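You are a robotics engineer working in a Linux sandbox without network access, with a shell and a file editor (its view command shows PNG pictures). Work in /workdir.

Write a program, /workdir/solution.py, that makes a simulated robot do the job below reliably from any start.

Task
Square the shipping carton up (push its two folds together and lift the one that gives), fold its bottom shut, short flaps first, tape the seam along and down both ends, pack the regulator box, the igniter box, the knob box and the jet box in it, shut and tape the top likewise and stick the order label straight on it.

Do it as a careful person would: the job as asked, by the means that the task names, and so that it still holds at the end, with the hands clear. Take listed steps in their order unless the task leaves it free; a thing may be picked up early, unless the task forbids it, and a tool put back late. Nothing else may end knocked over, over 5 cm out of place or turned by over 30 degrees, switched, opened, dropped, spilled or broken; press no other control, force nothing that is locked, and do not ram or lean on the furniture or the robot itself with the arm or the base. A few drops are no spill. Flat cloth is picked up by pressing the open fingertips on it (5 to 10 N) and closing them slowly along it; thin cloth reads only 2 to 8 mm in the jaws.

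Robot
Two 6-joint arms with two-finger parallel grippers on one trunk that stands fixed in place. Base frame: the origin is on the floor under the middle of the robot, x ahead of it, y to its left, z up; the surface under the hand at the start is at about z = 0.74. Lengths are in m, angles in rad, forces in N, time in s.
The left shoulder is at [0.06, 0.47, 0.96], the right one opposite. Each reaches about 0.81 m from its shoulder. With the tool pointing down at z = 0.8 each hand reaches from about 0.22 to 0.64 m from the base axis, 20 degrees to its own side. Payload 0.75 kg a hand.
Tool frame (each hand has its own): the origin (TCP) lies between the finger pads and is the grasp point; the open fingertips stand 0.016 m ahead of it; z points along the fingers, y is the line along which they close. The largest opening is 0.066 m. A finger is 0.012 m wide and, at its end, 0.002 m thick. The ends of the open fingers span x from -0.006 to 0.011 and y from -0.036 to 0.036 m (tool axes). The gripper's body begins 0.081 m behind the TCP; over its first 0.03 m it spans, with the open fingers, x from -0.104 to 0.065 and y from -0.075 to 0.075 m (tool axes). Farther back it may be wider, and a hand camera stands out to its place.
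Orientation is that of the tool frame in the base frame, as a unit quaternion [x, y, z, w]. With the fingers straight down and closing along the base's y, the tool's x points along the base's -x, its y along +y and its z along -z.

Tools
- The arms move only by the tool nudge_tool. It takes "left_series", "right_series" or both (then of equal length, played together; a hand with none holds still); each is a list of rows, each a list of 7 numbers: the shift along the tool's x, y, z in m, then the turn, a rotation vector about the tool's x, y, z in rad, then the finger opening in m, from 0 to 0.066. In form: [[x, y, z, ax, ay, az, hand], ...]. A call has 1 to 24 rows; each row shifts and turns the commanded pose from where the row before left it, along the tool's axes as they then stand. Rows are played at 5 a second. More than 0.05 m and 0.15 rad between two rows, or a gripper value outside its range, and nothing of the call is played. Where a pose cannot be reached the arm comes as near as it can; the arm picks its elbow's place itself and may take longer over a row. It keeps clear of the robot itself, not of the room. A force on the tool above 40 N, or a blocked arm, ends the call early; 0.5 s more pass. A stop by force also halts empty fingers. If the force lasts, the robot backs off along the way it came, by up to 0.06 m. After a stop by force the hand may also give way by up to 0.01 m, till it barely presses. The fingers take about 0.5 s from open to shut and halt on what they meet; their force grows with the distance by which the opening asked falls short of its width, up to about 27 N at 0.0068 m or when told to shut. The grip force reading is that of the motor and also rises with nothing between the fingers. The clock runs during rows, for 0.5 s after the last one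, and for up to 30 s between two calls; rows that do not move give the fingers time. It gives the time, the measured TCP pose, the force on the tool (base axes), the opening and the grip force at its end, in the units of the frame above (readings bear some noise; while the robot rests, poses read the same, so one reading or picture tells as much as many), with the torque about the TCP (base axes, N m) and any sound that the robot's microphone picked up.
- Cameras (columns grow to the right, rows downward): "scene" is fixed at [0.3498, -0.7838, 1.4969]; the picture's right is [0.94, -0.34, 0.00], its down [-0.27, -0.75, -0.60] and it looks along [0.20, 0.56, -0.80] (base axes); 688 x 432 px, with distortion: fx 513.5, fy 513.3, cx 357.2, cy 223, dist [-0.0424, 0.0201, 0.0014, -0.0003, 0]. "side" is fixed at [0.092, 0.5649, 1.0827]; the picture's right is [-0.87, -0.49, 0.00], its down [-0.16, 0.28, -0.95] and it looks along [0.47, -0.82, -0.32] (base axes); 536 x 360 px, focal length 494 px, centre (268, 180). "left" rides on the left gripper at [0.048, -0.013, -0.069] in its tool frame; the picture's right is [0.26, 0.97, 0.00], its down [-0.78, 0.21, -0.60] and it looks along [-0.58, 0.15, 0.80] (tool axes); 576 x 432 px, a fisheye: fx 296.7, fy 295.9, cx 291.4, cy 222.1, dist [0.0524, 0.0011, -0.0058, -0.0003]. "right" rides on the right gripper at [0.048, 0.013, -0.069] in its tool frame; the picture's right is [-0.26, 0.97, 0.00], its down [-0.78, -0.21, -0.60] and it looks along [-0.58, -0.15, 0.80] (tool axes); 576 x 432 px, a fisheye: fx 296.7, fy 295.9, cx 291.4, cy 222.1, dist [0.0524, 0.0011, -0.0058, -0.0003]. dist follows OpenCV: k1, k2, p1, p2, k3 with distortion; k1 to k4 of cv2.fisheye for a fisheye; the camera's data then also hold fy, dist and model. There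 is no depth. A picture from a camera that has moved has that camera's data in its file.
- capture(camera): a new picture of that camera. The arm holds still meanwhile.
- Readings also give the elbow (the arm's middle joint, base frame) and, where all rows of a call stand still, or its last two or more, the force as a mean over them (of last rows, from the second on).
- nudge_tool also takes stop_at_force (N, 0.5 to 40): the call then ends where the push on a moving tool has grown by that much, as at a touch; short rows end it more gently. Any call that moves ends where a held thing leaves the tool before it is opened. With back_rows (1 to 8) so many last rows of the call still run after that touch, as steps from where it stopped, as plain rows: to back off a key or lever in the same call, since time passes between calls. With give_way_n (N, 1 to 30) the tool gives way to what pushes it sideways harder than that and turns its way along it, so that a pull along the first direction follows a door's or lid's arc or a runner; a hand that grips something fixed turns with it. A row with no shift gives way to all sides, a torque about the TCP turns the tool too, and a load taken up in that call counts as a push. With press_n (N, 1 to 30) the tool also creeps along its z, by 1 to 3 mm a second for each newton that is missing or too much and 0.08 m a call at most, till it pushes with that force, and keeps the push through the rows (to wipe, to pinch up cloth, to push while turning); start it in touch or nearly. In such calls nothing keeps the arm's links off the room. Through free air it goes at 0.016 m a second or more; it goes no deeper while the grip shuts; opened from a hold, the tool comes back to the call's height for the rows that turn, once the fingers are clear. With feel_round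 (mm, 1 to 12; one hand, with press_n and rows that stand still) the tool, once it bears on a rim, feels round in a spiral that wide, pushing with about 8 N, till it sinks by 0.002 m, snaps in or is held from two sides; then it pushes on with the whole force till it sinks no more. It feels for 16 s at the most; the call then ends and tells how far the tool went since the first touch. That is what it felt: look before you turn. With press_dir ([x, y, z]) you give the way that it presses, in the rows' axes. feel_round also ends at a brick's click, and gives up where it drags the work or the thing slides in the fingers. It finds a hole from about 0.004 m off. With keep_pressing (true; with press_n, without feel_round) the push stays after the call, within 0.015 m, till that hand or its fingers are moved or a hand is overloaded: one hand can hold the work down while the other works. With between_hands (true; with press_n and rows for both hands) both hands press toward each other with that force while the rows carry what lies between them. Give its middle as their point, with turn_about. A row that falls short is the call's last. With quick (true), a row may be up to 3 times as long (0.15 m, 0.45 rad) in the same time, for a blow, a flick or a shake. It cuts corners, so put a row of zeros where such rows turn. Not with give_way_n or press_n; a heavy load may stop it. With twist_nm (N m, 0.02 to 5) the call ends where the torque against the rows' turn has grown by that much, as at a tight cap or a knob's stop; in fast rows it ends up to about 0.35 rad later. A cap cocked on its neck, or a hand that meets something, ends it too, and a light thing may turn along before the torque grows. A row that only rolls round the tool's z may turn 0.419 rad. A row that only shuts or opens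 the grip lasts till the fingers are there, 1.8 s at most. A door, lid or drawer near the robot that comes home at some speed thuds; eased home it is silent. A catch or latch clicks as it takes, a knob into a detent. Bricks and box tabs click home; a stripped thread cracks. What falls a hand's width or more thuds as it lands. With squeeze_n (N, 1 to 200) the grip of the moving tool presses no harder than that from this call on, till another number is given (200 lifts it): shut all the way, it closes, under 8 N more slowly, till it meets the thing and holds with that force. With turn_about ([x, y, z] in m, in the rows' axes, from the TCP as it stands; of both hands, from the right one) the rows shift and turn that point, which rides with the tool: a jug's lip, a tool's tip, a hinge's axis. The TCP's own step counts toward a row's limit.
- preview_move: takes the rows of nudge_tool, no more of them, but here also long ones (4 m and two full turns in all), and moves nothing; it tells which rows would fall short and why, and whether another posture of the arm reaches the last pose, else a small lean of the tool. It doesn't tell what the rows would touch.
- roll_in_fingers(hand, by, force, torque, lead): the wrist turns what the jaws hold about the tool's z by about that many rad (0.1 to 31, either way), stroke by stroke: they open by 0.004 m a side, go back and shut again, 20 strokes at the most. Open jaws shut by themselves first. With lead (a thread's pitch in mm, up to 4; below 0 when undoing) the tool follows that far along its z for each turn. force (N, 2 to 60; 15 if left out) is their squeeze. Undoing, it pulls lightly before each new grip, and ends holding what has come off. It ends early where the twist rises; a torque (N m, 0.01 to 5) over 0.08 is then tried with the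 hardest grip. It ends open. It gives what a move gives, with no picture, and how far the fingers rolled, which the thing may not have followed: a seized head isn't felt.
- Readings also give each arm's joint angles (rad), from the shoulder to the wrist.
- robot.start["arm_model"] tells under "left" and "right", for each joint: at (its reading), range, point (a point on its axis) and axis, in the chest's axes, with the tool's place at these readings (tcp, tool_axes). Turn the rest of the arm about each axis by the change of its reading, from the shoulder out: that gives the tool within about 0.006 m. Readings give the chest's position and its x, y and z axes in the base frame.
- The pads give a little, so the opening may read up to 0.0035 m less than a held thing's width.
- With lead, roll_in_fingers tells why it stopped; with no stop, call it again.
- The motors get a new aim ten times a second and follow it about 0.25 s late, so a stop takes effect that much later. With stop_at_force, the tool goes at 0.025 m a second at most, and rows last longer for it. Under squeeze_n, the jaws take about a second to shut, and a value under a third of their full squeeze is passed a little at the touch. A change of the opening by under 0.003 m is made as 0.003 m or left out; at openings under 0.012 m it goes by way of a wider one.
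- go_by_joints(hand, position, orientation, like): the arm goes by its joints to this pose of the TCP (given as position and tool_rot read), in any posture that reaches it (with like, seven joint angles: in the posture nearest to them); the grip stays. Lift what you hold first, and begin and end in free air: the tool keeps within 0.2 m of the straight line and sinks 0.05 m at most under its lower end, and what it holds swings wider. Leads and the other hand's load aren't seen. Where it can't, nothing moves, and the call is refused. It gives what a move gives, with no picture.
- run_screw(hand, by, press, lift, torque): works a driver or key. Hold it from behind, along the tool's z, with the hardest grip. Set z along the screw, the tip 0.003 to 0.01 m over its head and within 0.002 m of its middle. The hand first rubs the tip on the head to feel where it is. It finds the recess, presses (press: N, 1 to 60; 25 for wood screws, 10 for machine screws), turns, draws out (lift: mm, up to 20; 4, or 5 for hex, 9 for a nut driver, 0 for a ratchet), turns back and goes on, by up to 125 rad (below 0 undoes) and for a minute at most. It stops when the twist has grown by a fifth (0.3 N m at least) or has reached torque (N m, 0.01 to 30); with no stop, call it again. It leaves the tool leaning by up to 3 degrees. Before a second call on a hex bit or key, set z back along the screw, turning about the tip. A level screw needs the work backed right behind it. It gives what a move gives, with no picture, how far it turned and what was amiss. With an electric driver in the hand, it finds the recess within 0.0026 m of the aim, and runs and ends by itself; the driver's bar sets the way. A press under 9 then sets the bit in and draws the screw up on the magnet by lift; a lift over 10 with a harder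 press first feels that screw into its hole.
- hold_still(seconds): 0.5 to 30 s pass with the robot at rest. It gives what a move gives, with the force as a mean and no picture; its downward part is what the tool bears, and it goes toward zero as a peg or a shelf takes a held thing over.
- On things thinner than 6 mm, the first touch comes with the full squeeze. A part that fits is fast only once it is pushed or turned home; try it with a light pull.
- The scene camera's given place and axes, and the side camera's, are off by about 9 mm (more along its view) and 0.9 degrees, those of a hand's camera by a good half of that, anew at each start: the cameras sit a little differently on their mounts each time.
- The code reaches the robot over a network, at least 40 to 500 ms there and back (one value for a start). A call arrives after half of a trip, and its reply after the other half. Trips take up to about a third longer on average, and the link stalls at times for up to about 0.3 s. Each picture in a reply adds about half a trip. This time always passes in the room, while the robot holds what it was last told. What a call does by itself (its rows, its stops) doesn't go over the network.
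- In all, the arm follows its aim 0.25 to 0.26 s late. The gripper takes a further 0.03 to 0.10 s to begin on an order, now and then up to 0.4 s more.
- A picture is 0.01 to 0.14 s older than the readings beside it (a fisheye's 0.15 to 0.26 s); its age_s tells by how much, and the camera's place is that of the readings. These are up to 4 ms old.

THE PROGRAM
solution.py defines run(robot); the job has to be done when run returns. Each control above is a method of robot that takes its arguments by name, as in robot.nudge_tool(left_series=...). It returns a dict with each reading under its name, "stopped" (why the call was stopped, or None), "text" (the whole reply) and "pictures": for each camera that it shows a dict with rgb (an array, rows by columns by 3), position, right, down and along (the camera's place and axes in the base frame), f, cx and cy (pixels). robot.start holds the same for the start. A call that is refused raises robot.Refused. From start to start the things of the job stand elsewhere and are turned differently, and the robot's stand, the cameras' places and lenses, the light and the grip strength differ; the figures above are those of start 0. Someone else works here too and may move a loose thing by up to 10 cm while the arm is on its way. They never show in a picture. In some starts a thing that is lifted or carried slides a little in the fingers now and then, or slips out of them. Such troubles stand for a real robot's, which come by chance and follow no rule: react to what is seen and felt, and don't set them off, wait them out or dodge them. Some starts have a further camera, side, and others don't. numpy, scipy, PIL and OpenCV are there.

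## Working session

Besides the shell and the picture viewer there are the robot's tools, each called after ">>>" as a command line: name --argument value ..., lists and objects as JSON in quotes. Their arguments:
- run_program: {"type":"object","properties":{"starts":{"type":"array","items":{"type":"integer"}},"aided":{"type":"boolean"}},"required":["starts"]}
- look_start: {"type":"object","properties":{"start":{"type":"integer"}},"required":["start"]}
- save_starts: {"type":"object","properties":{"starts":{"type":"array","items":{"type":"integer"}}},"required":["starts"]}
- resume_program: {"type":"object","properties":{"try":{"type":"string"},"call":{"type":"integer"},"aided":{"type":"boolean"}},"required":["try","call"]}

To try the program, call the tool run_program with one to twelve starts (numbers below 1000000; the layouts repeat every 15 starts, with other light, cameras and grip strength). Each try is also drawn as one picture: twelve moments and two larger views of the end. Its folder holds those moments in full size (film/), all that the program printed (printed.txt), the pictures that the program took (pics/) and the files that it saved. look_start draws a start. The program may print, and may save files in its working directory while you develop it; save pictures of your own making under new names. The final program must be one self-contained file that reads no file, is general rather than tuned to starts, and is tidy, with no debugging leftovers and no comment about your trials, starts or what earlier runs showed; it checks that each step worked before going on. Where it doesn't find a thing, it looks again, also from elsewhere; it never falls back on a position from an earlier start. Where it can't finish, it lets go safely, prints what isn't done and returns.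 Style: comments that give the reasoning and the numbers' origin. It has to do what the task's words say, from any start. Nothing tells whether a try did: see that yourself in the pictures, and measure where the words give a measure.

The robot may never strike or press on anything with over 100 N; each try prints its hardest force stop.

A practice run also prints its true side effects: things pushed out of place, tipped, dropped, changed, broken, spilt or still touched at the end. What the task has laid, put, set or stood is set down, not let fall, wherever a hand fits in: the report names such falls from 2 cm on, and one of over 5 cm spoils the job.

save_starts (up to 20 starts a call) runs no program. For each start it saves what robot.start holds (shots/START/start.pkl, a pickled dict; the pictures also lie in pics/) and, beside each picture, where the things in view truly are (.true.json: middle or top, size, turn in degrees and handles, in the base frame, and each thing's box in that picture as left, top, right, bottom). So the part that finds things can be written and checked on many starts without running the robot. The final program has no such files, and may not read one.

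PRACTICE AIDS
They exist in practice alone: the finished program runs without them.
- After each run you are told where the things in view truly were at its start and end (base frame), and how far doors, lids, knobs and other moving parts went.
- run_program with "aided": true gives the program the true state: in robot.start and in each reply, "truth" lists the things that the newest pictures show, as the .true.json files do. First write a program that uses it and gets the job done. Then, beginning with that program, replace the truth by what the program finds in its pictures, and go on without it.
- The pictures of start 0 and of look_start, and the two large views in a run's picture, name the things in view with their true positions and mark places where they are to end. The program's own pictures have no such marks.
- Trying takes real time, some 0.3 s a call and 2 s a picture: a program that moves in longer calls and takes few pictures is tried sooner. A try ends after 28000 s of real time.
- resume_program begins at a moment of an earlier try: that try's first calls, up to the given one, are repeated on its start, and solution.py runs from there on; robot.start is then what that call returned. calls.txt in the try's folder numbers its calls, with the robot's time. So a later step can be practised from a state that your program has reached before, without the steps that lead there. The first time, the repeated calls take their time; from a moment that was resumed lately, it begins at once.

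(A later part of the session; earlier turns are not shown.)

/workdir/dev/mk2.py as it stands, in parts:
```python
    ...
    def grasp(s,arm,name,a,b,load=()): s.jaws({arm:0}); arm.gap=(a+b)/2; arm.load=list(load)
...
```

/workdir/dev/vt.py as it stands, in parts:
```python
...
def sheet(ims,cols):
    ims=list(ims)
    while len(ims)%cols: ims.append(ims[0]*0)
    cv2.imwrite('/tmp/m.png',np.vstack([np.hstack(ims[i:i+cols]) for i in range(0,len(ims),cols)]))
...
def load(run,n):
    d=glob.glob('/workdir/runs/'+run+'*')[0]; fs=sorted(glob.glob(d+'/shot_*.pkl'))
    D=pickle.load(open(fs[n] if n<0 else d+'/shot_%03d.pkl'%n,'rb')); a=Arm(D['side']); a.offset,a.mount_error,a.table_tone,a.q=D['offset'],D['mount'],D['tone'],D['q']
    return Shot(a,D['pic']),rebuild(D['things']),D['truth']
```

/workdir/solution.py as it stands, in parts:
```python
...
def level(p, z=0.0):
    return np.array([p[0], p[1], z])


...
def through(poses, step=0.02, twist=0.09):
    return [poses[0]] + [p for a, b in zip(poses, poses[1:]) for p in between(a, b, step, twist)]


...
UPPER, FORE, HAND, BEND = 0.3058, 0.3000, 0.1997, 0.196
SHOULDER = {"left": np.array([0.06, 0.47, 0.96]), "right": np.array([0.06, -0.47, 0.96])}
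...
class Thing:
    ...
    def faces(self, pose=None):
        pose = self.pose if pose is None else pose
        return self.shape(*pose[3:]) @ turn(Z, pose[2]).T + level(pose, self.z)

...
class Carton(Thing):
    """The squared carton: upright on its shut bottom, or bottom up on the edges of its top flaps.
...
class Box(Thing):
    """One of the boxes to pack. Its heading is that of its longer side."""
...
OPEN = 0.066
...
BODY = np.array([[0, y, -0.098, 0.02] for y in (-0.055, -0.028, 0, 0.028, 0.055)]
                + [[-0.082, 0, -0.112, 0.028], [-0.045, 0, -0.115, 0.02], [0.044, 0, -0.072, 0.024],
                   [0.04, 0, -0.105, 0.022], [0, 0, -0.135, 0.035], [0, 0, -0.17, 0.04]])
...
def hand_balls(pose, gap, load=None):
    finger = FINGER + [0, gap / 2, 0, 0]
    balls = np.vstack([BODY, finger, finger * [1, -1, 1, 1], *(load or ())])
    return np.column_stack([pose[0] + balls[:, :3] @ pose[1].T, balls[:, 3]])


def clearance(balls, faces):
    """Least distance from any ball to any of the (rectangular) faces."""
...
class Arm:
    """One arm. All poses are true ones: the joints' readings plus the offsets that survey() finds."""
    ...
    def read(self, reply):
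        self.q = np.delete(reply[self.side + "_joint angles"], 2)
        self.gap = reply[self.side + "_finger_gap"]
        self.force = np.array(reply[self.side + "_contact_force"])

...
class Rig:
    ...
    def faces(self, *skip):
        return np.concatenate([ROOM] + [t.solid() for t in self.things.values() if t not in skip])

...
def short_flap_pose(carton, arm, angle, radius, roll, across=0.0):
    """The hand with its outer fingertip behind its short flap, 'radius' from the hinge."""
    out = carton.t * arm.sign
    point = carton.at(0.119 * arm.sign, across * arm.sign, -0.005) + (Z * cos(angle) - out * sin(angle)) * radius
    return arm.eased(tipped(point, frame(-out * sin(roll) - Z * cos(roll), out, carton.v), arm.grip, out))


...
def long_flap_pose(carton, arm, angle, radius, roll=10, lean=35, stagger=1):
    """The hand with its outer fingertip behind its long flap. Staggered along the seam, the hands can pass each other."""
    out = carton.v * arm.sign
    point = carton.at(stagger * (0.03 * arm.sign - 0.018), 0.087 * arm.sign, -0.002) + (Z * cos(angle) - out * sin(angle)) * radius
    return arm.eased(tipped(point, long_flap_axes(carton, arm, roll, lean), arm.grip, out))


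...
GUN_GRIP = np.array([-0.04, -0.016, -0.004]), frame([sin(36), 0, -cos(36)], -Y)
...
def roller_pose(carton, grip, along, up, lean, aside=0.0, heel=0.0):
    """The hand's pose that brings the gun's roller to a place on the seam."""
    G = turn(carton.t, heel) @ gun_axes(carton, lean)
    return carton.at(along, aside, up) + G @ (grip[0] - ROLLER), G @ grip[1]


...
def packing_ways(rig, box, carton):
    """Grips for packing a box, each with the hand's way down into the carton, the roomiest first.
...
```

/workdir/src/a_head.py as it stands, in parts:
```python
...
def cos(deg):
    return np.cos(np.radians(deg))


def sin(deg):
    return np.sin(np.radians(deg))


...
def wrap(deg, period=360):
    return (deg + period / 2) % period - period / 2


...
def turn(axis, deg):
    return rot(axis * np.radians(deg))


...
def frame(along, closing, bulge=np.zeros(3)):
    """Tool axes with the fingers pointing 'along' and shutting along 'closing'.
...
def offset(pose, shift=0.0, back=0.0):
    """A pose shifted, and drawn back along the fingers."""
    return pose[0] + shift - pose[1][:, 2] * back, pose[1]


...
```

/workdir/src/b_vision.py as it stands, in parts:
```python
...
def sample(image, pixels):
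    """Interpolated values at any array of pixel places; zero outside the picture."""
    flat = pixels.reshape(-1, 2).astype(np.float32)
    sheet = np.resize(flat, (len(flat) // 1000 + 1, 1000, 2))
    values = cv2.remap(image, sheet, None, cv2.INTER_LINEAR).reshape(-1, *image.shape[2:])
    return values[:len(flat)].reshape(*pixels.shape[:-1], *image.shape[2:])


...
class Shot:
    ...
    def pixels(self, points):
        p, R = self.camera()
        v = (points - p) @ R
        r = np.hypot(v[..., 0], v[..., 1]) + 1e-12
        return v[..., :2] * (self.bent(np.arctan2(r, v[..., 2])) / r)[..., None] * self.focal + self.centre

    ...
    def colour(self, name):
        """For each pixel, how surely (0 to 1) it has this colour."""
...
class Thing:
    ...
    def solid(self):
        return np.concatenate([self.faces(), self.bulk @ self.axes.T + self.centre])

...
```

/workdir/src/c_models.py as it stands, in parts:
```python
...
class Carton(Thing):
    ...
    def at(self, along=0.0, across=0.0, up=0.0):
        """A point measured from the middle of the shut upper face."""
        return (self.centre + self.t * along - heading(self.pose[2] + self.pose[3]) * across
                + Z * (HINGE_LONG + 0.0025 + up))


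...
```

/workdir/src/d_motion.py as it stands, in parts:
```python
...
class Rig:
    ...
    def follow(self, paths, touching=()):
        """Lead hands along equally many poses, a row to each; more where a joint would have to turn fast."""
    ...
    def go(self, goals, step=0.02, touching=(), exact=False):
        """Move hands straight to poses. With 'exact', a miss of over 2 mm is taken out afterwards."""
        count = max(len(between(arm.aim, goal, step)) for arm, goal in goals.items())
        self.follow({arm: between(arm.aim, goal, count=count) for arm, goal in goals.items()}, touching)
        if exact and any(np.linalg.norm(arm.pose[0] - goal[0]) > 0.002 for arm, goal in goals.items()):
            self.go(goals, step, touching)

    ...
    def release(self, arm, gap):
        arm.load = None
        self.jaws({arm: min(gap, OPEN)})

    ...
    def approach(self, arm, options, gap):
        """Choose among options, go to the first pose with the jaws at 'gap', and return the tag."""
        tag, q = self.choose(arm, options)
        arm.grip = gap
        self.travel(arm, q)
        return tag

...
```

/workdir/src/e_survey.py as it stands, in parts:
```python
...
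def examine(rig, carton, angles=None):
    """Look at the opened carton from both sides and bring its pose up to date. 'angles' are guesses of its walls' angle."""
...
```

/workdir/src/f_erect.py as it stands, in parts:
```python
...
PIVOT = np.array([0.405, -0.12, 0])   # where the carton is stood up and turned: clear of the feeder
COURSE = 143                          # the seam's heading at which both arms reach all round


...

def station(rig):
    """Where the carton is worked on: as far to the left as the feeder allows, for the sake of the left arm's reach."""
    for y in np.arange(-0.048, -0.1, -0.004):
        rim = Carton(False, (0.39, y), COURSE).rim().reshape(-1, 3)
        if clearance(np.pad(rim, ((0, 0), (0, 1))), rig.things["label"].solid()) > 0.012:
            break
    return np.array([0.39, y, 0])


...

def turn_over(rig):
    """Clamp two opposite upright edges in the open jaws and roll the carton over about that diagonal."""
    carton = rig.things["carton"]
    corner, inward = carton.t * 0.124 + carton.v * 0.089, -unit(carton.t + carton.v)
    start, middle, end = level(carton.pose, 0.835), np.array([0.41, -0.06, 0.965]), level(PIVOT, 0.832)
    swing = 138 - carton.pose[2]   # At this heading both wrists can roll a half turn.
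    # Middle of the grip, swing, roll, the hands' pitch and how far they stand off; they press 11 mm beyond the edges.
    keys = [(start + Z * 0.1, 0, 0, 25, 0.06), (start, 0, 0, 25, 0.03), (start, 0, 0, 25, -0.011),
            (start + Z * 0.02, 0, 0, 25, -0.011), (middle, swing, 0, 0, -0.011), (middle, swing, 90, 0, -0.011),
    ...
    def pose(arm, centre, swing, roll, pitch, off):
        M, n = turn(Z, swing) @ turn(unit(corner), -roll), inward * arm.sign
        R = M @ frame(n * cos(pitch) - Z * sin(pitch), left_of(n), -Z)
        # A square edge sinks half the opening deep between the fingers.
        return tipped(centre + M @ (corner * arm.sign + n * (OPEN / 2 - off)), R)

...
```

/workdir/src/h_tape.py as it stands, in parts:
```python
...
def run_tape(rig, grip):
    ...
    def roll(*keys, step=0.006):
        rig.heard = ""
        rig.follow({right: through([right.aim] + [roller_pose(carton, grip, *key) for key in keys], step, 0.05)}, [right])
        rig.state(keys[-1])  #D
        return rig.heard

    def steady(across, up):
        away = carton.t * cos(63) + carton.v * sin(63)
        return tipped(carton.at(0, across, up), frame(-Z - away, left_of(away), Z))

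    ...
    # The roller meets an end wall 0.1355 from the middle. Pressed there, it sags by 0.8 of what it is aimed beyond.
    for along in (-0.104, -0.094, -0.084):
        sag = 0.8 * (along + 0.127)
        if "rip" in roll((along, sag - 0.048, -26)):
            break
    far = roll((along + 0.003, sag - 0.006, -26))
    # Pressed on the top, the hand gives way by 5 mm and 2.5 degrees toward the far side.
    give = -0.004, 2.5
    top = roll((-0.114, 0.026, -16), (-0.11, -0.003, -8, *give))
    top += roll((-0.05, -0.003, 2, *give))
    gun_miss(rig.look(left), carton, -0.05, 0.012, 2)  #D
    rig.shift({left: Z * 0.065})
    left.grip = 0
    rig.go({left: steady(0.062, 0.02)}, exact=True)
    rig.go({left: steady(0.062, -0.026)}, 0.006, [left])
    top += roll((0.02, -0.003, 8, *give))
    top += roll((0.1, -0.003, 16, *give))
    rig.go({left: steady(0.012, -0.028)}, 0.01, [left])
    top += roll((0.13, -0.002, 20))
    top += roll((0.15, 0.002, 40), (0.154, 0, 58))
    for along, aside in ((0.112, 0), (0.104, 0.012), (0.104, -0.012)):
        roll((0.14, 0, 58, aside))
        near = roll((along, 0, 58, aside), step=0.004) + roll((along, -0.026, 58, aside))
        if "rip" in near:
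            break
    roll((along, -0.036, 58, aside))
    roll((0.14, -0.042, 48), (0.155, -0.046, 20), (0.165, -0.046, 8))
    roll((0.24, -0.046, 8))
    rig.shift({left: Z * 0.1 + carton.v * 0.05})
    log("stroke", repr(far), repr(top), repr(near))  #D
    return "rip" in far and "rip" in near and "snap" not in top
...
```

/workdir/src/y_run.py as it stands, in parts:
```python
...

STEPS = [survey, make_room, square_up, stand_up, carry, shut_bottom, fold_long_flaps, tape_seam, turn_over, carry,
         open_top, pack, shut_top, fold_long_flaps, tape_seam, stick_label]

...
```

View /tmp/m.png

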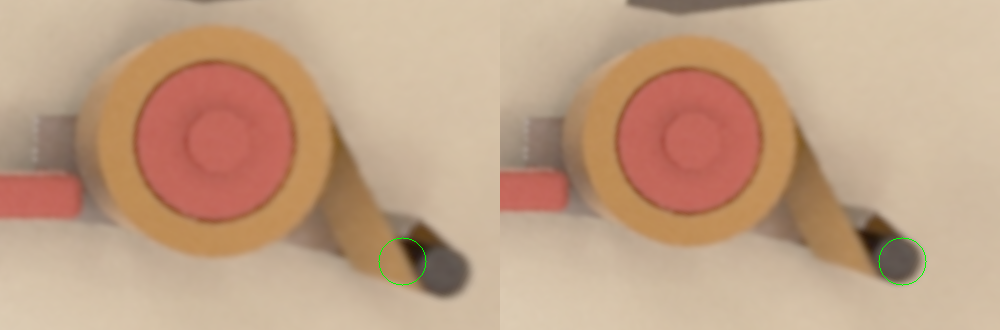

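```bash
cd /workdir; cat > /tmp/t.py <<'EOF'
import pickle,numpy as np
g={}; exec(open('/workdir/solution.py').read(),g); globals().update(g)
class R: pass
r=R(); r.left=Arm('left'); r.right=Arm('right')
def wd(side,p): return round(np.linalg.norm(p[0]-p[1][:,2]*HAND-SHOULDER[side])*1000)
def rad(side,p): return round(np.linalg.norm(level(p[0]-SHOULDER[side]))*1000)
for x,y,course in ((0.39,-0.035,142),(0.39,-0.048,143),(0.39,-0.06,143),(0.39,-0.075,143),(0.37,-0.06,143),(0.37,-0.06,146),(0.39,-0.09,143)):
    c=Carton(True,(x,y),course,90,(-22,0,-22,0)); o=[]
    for n in ('regulator box','igniter box','knob box'):
        w=packing_ways(r,Box(n),c)
        if w:
            grip,way=w[0]; room=min(clearance(hand_balls(pose, OPEN)[:len(BODY)], c.faces()) for pose in through(way))
            o.append((n[:3],round(room*1000),round(np.degrees(np.arccos(-way[2][1][2,2]))),max(wd('left',p) for p in way),rad('left',way[2])))
        else: o.append((n[:3],None))
    c=Carton(False,(x,y),course); r.left.grip=0.04; e0=Arm.eased; Arm.eased=lambda s,p:p
    f=[wd('left',long_flap_pose(c,r.left,a,0.06)) for a in (-12,40,98)]+[wd('left',short_flap_pose(c,r.left,a,0.06,30)) for a in (-12,90)]; Arm.eased=e0
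    print(x,y,course,o,f,'gun',[rad('right',roller_pose(c,GUN_GRIP,*k)) for k in [(-0.15,-0.038,-26),(0.154,0,58)]])
EOF
cd /tmp; python3 t.py; cd /workdir; for r in 073_start3 081_start13 083_start13 086_start13; do RUN=$r dev/lg ' r \[0\.1' 100 | head -3; done
```

```text
0.39 -0.035 142 [('reg', 17, 25, 595, 659), ('ign', 26, 25, 593, 660), ('kno', 14, 15, 586, 586)] [486, 492, 479, 456, 491] gun [605, 625]
0.39 -0.048 143 [('reg', 16, 30, 588, 668), ('ign', 25, 35, 569, 668), ('kno', 5, 20, 579, 596)] [493, 501, 490, 468, 503] gun [603, 608]
0.39 -0.06 143 [('reg', 14, 35, 581, 677), ('ign', 25, 35, 579, 678), ('kno', 5, 20, 589, 606)] [502, 510, 500, 478, 513] gun [598, 596]
0.39 -0.075 143 [('reg', 14, 35, 593, 689), ('ign', 25, 35, 591, 690), ('kno', -11, 25, 584, 618)] [513, 522, 512, 490, 526] gun [592, 581]
0.37 -0.06 143 [('reg', 16, 30, 589, 667), ('ign', 25, 35, 570, 667), ('kno', 5, 20, 580, 596)] [491, 500, 490, 472, 506] gun [580, 593]
0.37 -0.06 146 [('reg', 16, 30, 590, 666), ('ign', 25, 35, 572, 666), ('kno', 5, 20, 582, 597)] [487, 500, 491, 478, 509] gun [592, 580]
0.39 -0.09 143 [('reg', 11, 40, 590, 701), ('ign', 23, 40, 588, 702), ('kno', -27, 30, 579, 630)] [524, 534, 525, 503, 539] gun [586, 567]
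475 r [0.191 0.152 1.052] miss [-4 1 -5] [0 -1 0] F [1 -11 -5] g 21.8
498 r [0.175 0.095 1.165] miss [-10 3 -11] [-1 -1 0] F [1 1 -8] g 22.1
525 r [0.181 0.116 1.055] miss [-4 -1 -2] [-1 -2 0] F [2 -8 -3] g 24.2
549 r [0.171 0.059 1.178] miss [-11 1 -9] [-1 -1 0] F [2 0 -9] g 22.7
536 r [0.16 0.113 1.059] miss [-1 1 -9] [0 -1 0] F [3 -10 -4] g 22.4
539 r [0.191 0.09 1.057] miss [-7 6 -10] [1 0 0] F [-5 13 -4] g 23.7
542 r [0.194 0.088 1.029] miss [-4 3 -6] [1 0 0] F [-3 3 -1] g 24.0
543 r [0.163 0.141 1.048] miss [-3 4 -6] [0 0 0] F [3 -11 -5] g 21.9
547 r [0.188 0.12 1.045] miss [-11 7 -9] [1 0 0] F [-5 14 -4] g 22.6
549 r [0.191 0.118 1.013] miss [-8 5 -5] [1 0 0] F [-3 4 -1] g 22.7
```

```bash
cd /workdir; python3 - <<'EOF'
p='src/h_tape.py'; s=open(p).read()
s=s.replace('''    top = roll((-0.114, 0.026, -16), (-0.11, -0.003, -8, *give))
''','''    # The roller passes the corners in the air: pressed over them, it would twist the gun in the fingers.
    top = roll((-0.142, 0, -24), (-0.136, 0.022, -18), (-0.116, 0.022, -10), (-0.116, -0.003, -8, *give))
''')
s=s.replace('''    top += roll((0.1, -0.003, 16, *give))
    rig.go({left: steady(0.012, -0.028)}, 0.01, [left])
    top += roll((0.13, -0.002, 20))
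    top += roll((0.15, 0.002, 40), (0.154, 0, 58))
''','''    top += roll((0.09, -0.003, 15, *give))
    rig.go({left: steady(0.012, -0.028)}, 0.01, [left])
    top += roll((0.116, -0.003, 18, *give))
    top += roll((0.12, 0.022, 22), (0.146, 0.016, 42), (0.15, 0, 58))
''')
s=s.replace('''        roll((0.14, 0, 58, aside))
''','''        roll((0.145, 0, 58, aside))
''')
open(p,'w').write(s)
p='src/f_erect.py'; s=open(p).read()
s=s.replace('''COURSE = 143                          # the seam's heading at which both arms reach all round
''','''COURSE = 142                          # the seam's heading at which both arms reach all round
# Where it is shut and taped: the right shoulder bears the tape gun only up to 0.62 m out.
TAPING_SPOT = np.array([0.39, -0.085, 0])
''')
a=s.index('def station'); b=s.index('def turn_over')
s=s[:a]+'''def packing_spot(rig):
    """As far to the left as the feeder allows, for the sake of the left arm's reach."""
    for y in np.arange(-0.035, -0.1, -0.004):
        rim = Carton(False, (0.39, y), COURSE).rim().reshape(-1, 3)
        if clearance(np.pad(rim, ((0, 0), (0, 1))), rig.things["label"].solid()) > 0.012:
            break
    return np.array([0.39, y, 0])


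def carry(rig, goal):
    """Take the carton by its near long flap and bring it to a spot. If it has to be turned, it is lifted for that."""
    arm, carton, options = rig.right, rig.things["carton"], []
    stages = [(goal, COURSE, 0.002), (goal, COURSE, -0.002)]
    if abs(wrap(COURSE - carton.pose[2])) > 20:
        stages[:1] = (carton.pose, carton.pose[2], 0.015), (PIVOT, COURSE, 0.015), (goal, COURSE, 0.015)
    rise = Z * cos(carton.pose[6]) + carton.v * sin(carton.pose[6])
    for lean, side in product((0, 15, 30, 45), (1, -1)):
        grip = (carton.at(0, -0.087, -0.002) + rise * 0.061,
                frame(carton.t * sin(lean) - rise * cos(lean), carton.v * side - rise * (rise @ carton.v) * side))
        poses = [offset(grip, Z * 0.02, 0.06), grip]
        for centre, course, up in stages:
            M = turn(Z, course - carton.pose[2])
            poses.append((level(centre, up) + M @ (grip[0] - level(carton.pose)), M @ grip[1]))
        options.append((lean / 100, poses, poses))
    poses = rig.approach(arm, options, 0.05)
    rig.go({arm: poses[1]}, 0.01, exact=True)
    rig.grasp(arm, "carton", 0.001, 0.006)
    rig.follow({arm: through(poses[1:-1], 0.01, 0.06)})
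    rig.go({arm: poses[-1]}, 0.005, touching=[arm])
    rig.release(arm, 0.04)
    rig.go({arm: offset(arm.aim, Z * 0.02, 0.06)})
    carton.pose[:3] = *goal[:2], COURSE
    examine(rig, carton, (carton.pose[3], 80, 70))


'''+s[b:]
open(p,'w').write(s)
p='src/i_boxes.py'; s=open(p).read().replace('station(rig)','packing_spot(rig)'); open(p,'w').write(s)
p='src/y_run.py'; s=open(p).read()
s=s.replace('''STEPS = [survey, make_room, square_up, stand_up, carry, shut_bottom, fold_long_flaps, tape_seam, turn_over, carry,
         open_top, pack, shut_top,''','''def to_taping(rig):
    carry(rig, TAPING_SPOT)


def to_packing(rig):
    carry(rig, packing_spot(rig))


STEPS = [survey, make_room, square_up, stand_up, to_taping, shut_bottom, fold_long_flaps, tape_seam, turn_over, to_packing,
         open_top, pack, to_taping, shut_top,''')
open(p,'w').write(s)
EOF
grep -n "sleeve(angle, lower" -A6 src/c_models.py | head -10; dev/cfg None 99;  NOBOX=1 WHY=1 python3 dev/mk2.py '[13,0,1]' 99 'NO CHAIN' | tail -30; dev/cfg "('081',3)" 99 dev/gs.py
```

```text
9:def sleeve(angle, lower, upper):
10-    """Faces of the carton's tube, whose short walls stand at 'angle' to the long ones.
11-
12-    x runs along the long walls and z along the tube; the origin is its middle. 'lower' and 'upper'
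13-    give how far the flaps at each end are folded inward, for the walls at -y, +x, +y and -x."""
14-    w = heading(angle) * HALF_SHORT
15-    corners = [X * HALF_LONG * i + w * j for i, j in ((-1, -1), (1, -1), (1, 1), (-1, 1))]
layout 13 clock 998 cpu 7 tight: []
layout 0 clock 992 cpu 9 tight: []
layout 1 clock 979 cpu 5 tight: []
```

>>> resume_program --try "081_start13" --call 138 --aided true

```text
start 13: the program ran to its end; ended at 1316 s after 402 calls; force stops 0; side effects: none; picture: runs/089_start13/film.png
truly, at the start (base frame, m): shipping carton middle [0.497, -0.247, 0.742], turned -107.0 degrees; regulator box middle [0.402, -0.04, 0.759], turned -92.0 degrees; shipping carton inside top [0.454, -0.234, 0.828], turned -107.0 degrees; igniter box middle [0.379, 0.078, 0.755], turned 89.0 degrees; knob box middle [0.462, 0.196, 0.759], turned 114.0 degrees; jet box middle [0.562, 0.179, 0.753], turned 103.0 degrees; order label middle [0.575, 0.039, 0.815], turned -98.0 degrees; shipping carton back bottom flap middle [0.359, -0.383, 0.752], turned to 0.0 degrees (shut 90.0, open 0.0); shipping carton front bottom flap middle [0.407, -0.22, 0.742], turned to 0.0 degrees (shut 90.0, open 0.0); shipping carton back wall middle [0.449, -0.41, 0.752], turned to 178.0 degrees (shut 90.0, open 0.0); shipping carton left bottom flap middle [0.421, -0.188, 0.749], turned to 0.0 degrees (shut 90.0, open 0.0); shipping carton right bottom flap middle [0.353, -0.418, 0.745], turned to -0.0 degrees (shut 90.0, open 0.0); shipping carton left wall middle [0.507, -0.213, 0.749], turned to 2.0 degrees (shut 90.0, open 0.0); shipping carton right wall middle [0.439, -0.444, 0.745], turned to 2.0 degrees (shut 90.0, open 0.0); label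 feeder middle [0.6, 0.036, 0.777], turned -98.0 degrees; rack post middle [0.489, 0.343, 0.806], turned -90.0 degrees
truly, at the end (base frame, m): shipping carton middle [0.466, -0.01, 0.792], turned -45.0 degrees; order label middle [0.432, -0.041, 0.845], turned -136.0 degrees; rack post middle [0.489, 0.393, 0.806], turned -90.0 degrees; rack post middle [0.489, 0.343, 0.806], turned -90.0 degrees; brass thumb nut middle [0.36, 0.393, 0.761], turned -90.0 degrees; short burner tube middle [0.39, 0.524, 0.749], turned -90.0 degrees; short burner tube middle [0.39, 0.464, 0.749], turned -89.0 degrees; brass thumb nut middle [0.416, 0.393, 0.761], turned -90.0 degrees
truly, parts that move: shipping carton back bottom flap turns from 90 (shut) to 0 (open) degrees: 0 at the start, 0 to 90.4 on the way, 90 at the end; shipping carton front bottom flap turns from 90 (shut) to 0 (open) degrees: 0 at the start, -1.7 to 90.5 on the way, 90 at the end; shipping carton back wall turns from 90 (shut) to 0 (open) degrees: 178 at the start, 89.8 to 178 on the way, 92.2 at the end; shipping carton left bottom flap turns from 90 (shut) to 0 (open) degrees: 0 at the start, 0 to 162.2 on the way, 89.7 at the end; shipping carton right bottom flap turns from 90 (shut) to 0 (open) degrees: -0 at the start, -0 to 165.2 on the way, 89.7 at the end; shipping carton left wall turns from 90 (shut) to 0 (open) degrees: 2 at the start, 2 to 90.2 on the way, 87.8 at the end; shipping carton right wall turns from 90 (shut) to 0 (open) degrees: 2 at the start, 2 to 90.2 on the way, 87.8 at the end; shipping carton right top flap turns from 90 (shut) to 0 (open) degrees: -0.3 at the start, -0.3 to 105.4 on the way, 90 at the end
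```

```bash
cd /workdir; dev/lg 'heard|gun r|stroke|taped|whole|STEP|SAVED|label' 130
```

```text
STEP 4 to_taping
SAVED 4 089_start13 call 151
STEP 5 shut_bottom
SAVED 5 089_start13 call 177
STEP 6 fold_long_flaps
SAVED 6 089_start13 call 188
STEP 7 tape_seam
SAVED gun 089_start13 call 206
 gun roller [-105 6 43] believed [-108 8 40] lean -16 tilt 0.9 yaw -0.3 twist [0 1 -1] F [10 4 0]
 gun roller [-149 -1 33] believed [-152 1 31] lean -23 tilt 1.0 yaw -0.5 twist [0 1 -1] F [-10 0 -8]
 heard: rip
 gun roller [-134 -2 -39] believed [-120 0 -30] lean -19 tilt 1.0 yaw -0.3 twist [0 0 5] F [14 -3 -3]
 heard: rip, rip
 gun roller [-132 -3 3] believed [-116 -2 14] lean -18 tilt 1.2 yaw -0.3 twist [0 1 6] F [4 -3 -6]
 gun roller [-103 3 12] believed [-114 5 10] lean -13 tilt -0.1 yaw 0.6 twist [0 1 -3] F [8 0 9]
 heard: rip, rip
 gun roller [-37 -1 12] believed [-50 -2 10] lean -2 tilt -0.1 yaw -0.0 twist [0 1 -4] F [8 5 4]
 heard: rip, rip
 gun roller [29 -1 12] believed [17 -2 13] lean 6 tilt -0.2 yaw 0.0 twist [1 0 -3] F [6 6 5]
 heard: rip, rip
 gun roller [88 2 12] believed [85 2 14] lean 16 tilt -0.1 yaw -0.6 twist [1 0 -1] F [0 -4 3]
 heard: rip
 gun roller [108 -8 12] believed [108 -1 12] lean 22 tilt -2.3 yaw 2.4 twist [3 -3 1] F [0 -7 1]
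 gun roller [152 -3 -4] believed [149 -2 -1] lean 59 tilt 1.0 yaw 0.3 twist [1 0 0] F [1 -6 -4]
 gun roller [148 -2 -8] believed [146 0 -6] lean 59 tilt 0.9 yaw 0.7 twist [1 -1 0] F [-2 12 -5]
 gun roller [135 -6 -18] believed [122 -1 -5] lean 53 tilt 1.8 yaw 2.4 twist [3 -2 -5] F [-4 13 -5]
 gun roller [136 -3 -45] believed [120 1 -28] lean 51 tilt 1.9 yaw 1.9 twist [2 -2 -6] F [-4 4 -1]
 gun roller [159 7 -18] believed [143 12 -1] lean 53 tilt 1.8 yaw 2.8 twist [3 -2 -6] F [2 -11 -5]
 heard: rip
 gun roller [135 7 -25] believed [115 13 -5] lean 50 tilt 1.8 yaw 2.4 twist [3 -3 -8] F [-5 13 -3]
 heard: rip
 gun roller [137 7 -51] believed [115 12 -29] lean 48 tilt 1.8 yaw 2.4 twist [3 -2 -9] F [-4 4 -1]
 gun roller [136 8 -60] believed [114 13 -38] lean 48 tilt 1.8 yaw 2.4 twist [3 -2 -9] F [-4 4 -1]
 gun roller [181 -3 -51] believed [164 0 -47] lean 5 tilt -0.0 yaw -0.6 twist [0 0 -5] F [2 10 -3]
 heard: snap
 gun roller [251 -1 -52] believed [237 -1 -48] lean 6 tilt 0.8 yaw 0.2 twist [1 1 -4] F [0 -8 -6]
stroke 'heard: rip, rip' 'heard: rip, ripheard: rip, ripheard: rip, ripheard: rip' 'heard: ripheard: rip'
taped [0.81 0.99 0.33 0.85]
whole True False
SAVED 7 089_start13 call 264
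STEP 8 turn_over
SAVED 8 089_start13 call 283
STEP 9 to_packing
SAVED 9 089_start13 call 298
STEP 10 open_top
SAVED 10 089_start13 call 311
STEP 11 pack
SAVED 11 089_start13 call 377
STEP 12 to_taping
SAVED 12 089_start13 call 390
STEP 13 shut_top
SAVED 13 089_start13 call 414
STEP 14 fold_long_flaps
SAVED 14 089_start13 call 436
STEP 15 tape_seam
SAVED gun 089_start13 call 454
 gun roller [-112 9 45] believed [-109 14 41] lean -15 tilt 5.0 yaw 1.3 twist [0 0 -1] F [8 4 -3]
 gun roller [-112 -5 48] believed [-110 -1 48] lean -15 tilt -0.2 yaw 0.3 twist [0 0 -1] F [-8 -3 -6]
 gun roller [-153 -6 30] believed [-151 0 30] lean -23 tilt -0.1 yaw -0.7 twist [0 -1 -1] F [-10 -1 -6]
 heard: rip
 gun roller [-137 -4 -46] believed [-119 -1 -35] lean -19 tilt 0.1 yaw 0.1 twist [0 0 5] F [14 -1 -5]
 heard: rip
 gun roller [-137 -4 -9] believed [-117 -2 5] lean -18 tilt 0.1 yaw -0.2 twist [0 0 6] F [3 -3 -11]
 heard: rip
 gun roller [-105 5 10] believed [-114 4 9] lean -14 tilt -0.1 yaw 1.9 twist [0 1 -5] F [5 0 9]
 heard: rip, rip, rip, rip
 gun roller [-37 5 11] believed [-51 2 11] lean -4 tilt -0.0 yaw 1.0 twist [0 1 -6] F [7 4 3]
 heard: rip, rip
 gun roller [34 5 10] believed [19 0 12] lean 3 tilt -0.1 yaw 0.1 twist [0 1 -5] F [0 -2 -2]
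 heard: rip, rip
 gun roller [84 4 11] believed [82 3 14] lean 16 tilt -1.0 yaw -1.5 twist [0 0 0] F [0 -6 5]
 heard: rip
 gun roller [102 -16 11] believed [107 2 10] lean 22 tilt -6.4 yaw 4.3 twist [3 -7 3] F [-1 -7 2]
 gun roller [149 0 -7] believed [149 2 -2] lean 58 tilt -0.1 yaw 1.7 twist [1 -2 -1] F [2 -12 -4]
 gun roller [144 -4 -11] believed [145 2 -8] lean 58 tilt -1.0 yaw 2.3 twist [1 -2 0] F [-3 13 -6]
 gun roller [136 -5 -25] believed [122 2 -7] lean 50 tilt 0.8 yaw 4.2 twist [3 -4 -7] F [-4 15 -6]
 heard: snap, rip
 gun roller [138 -8 -50] believed [121 2 -28] lean 49 tilt 0.8 yaw 5.2 twist [3 -5 -8] F [-4 3 -1]
 heard: rip
 gun roller [138 -8 -59] believed [121 2 -39] lean 49 tilt 0.7 yaw 5.6 twist [4 -5 -8] F [-4 2 -1]
 gun roller [195 7 -49] believed [177 1 -44] lean 2 tilt 1.9 yaw -1.0 twist [0 2 -5] F [-4 12 -3]
 heard: snap
 gun roller [248 6 -55] believed [236 2 -48] lean 5 tilt 1.3 yaw -1.7 twist [-1 2 -4] F [0 -9 -4]
stroke 'heard: rip' 'heard: ripheard: rip, rip, rip, ripheard: rip, ripheard: rip, ripheard: rip' 'heard: snap, rip'
taped [0.69 0.51 0.26 0.95]
whole True False
SAVED 15 089_start13 call 511
STEP 16 stick_label
 locate label [1 40] [0.569 0.045 -7.702] moved [0.432 -0.57 -0.184]
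label (-45, -1)
SAVED 16 089_start13 call 540
```

View /workdir/runs/089_start13/film.png

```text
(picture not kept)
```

```bash
cd /workdir; dev/lg 'shot|taped' 60 | grep -B2 taped; cat > /tmp/t.py <<'EOF'
exec(open('/workdir/dev/vt.py').read())
ims=[]
for n in map(int,sys.argv[2:]):
    s,things,T=load(sys.argv[1],n); c=things['carton']; sg=s.arm.sign
    im=(255*(np.clip(s.rgb[...,::-1],0,255)/255)**0.7).astype(np.uint8).copy(); m=cv2.cvtColor((s.colour('tape')*255).astype(np.uint8),cv2.COLOR_GRAY2BGR)
    for line in ([c.at(a*sg) for a in np.arange(0,0.12,0.008)],[c.at(0.1235*sg,0,-d) for d in np.arange(0.008,0.031,0.004)]):
        px=s.pixels(np.array(line)); print(n,sample(s.tone,px)[::3].round(2).tolist())
        for p in px:
            for i in (im,m): cv2.circle(i,tuple(p.round().astype(int)),1,(255,0,0),-1)
    ims+= [im[20:300,130:450],m[20:300,130:450]]
sheet(ims,4)
EOF
```

```text
shot 37 left [1.34 0.2 1.6 -0.48 0.98 0.57]
shot 38 right [0.18 0.66 0.96 0.73 1.85 -0.42]
taped [0.81 0.99 0.33 0.85]
--
shot 63 left [1.38 0.28 1.78 -0.6 0.8 0.79]
shot 64 right [0.22 1.02 0.65 0.78 2 -0.22]
taped [0.69 0.51 0.26 0.95]
```

```bash
cd /workdir; python3 /tmp/t.py 089_start13 37 38 63 64; cp /tmp/t.py dev/tp.py
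```

```text
37 [[0.2800000011920929, 0.3700000047683716, 0.09000000357627869], [0.28999999165534973, 0.38999998569488525, 0.05999999865889549], [0.30000001192092896, 0.4099999964237213, 0.029999999329447746], [0.3100000023841858, 0.4399999976158142, 0.029999999329447746], [0.3100000023841858, 0.5, 0.05000000074505806]]
37 [[0.3100000023841858, 0.7200000286102295, -0.2800000011920929], [0.3199999928474426, 0.7099999785423279, -0.28999999165534973]]
38 [[0.23000000417232513, 0.10999999940395355, -0.07000000029802322], [0.18000000715255737, 0.05999999865889549, -0.03999999910593033], [0.20000000298023224, 0.09000000357627869, -0.07000000029802322], [0.2800000011920929, 0.23000000417232513, -0.14000000059604645], [0.3400000035762787, 0.46000000834465027, -0.17000000178813934]]
38 [[0.33000001311302185, 0.4000000059604645, -0.44999998807907104], [0.36000001430511475, 0.4399999976158142, -0.4699999988079071]]
63 [[0.3100000023841858, 0.36000001430511475, -0.11999999731779099], [0.3199999928474426, 0.3700000047683716, -0.17000000178813934], [0.33000001311302185, 0.3799999952316284, -0.25], [0.3400000035762787, 0.4000000059604645, -0.30000001192092896], [0.33000001311302185, 0.41999998688697815, -0.3700000047683716]]
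63 [[0.12999999523162842, 0.07999999821186066, -0.6499999761581421], [0.28999999165534973, 0.46000000834465027, -0.6200000047683716]]
64 [[0.3199999928474426, 0.3499999940395355, -0.1599999964237213], [0.3100000023841858, 0.3499999940395355, -0.15000000596046448], [0.27000001072883606, 0.23000000417232513, -0.12999999523162842], [0.2199999988079071, 0.09000000357627869, -0.09000000357627869], [0.1599999964237213, 0.019999999552965164, -0.03999999910593033]]
64 [[0.3199999928474426, 0.3100000023841858, -0.4000000059604645], [0.4099999964237213, 0.6499999761581421, -0.5600000023841858]]
```

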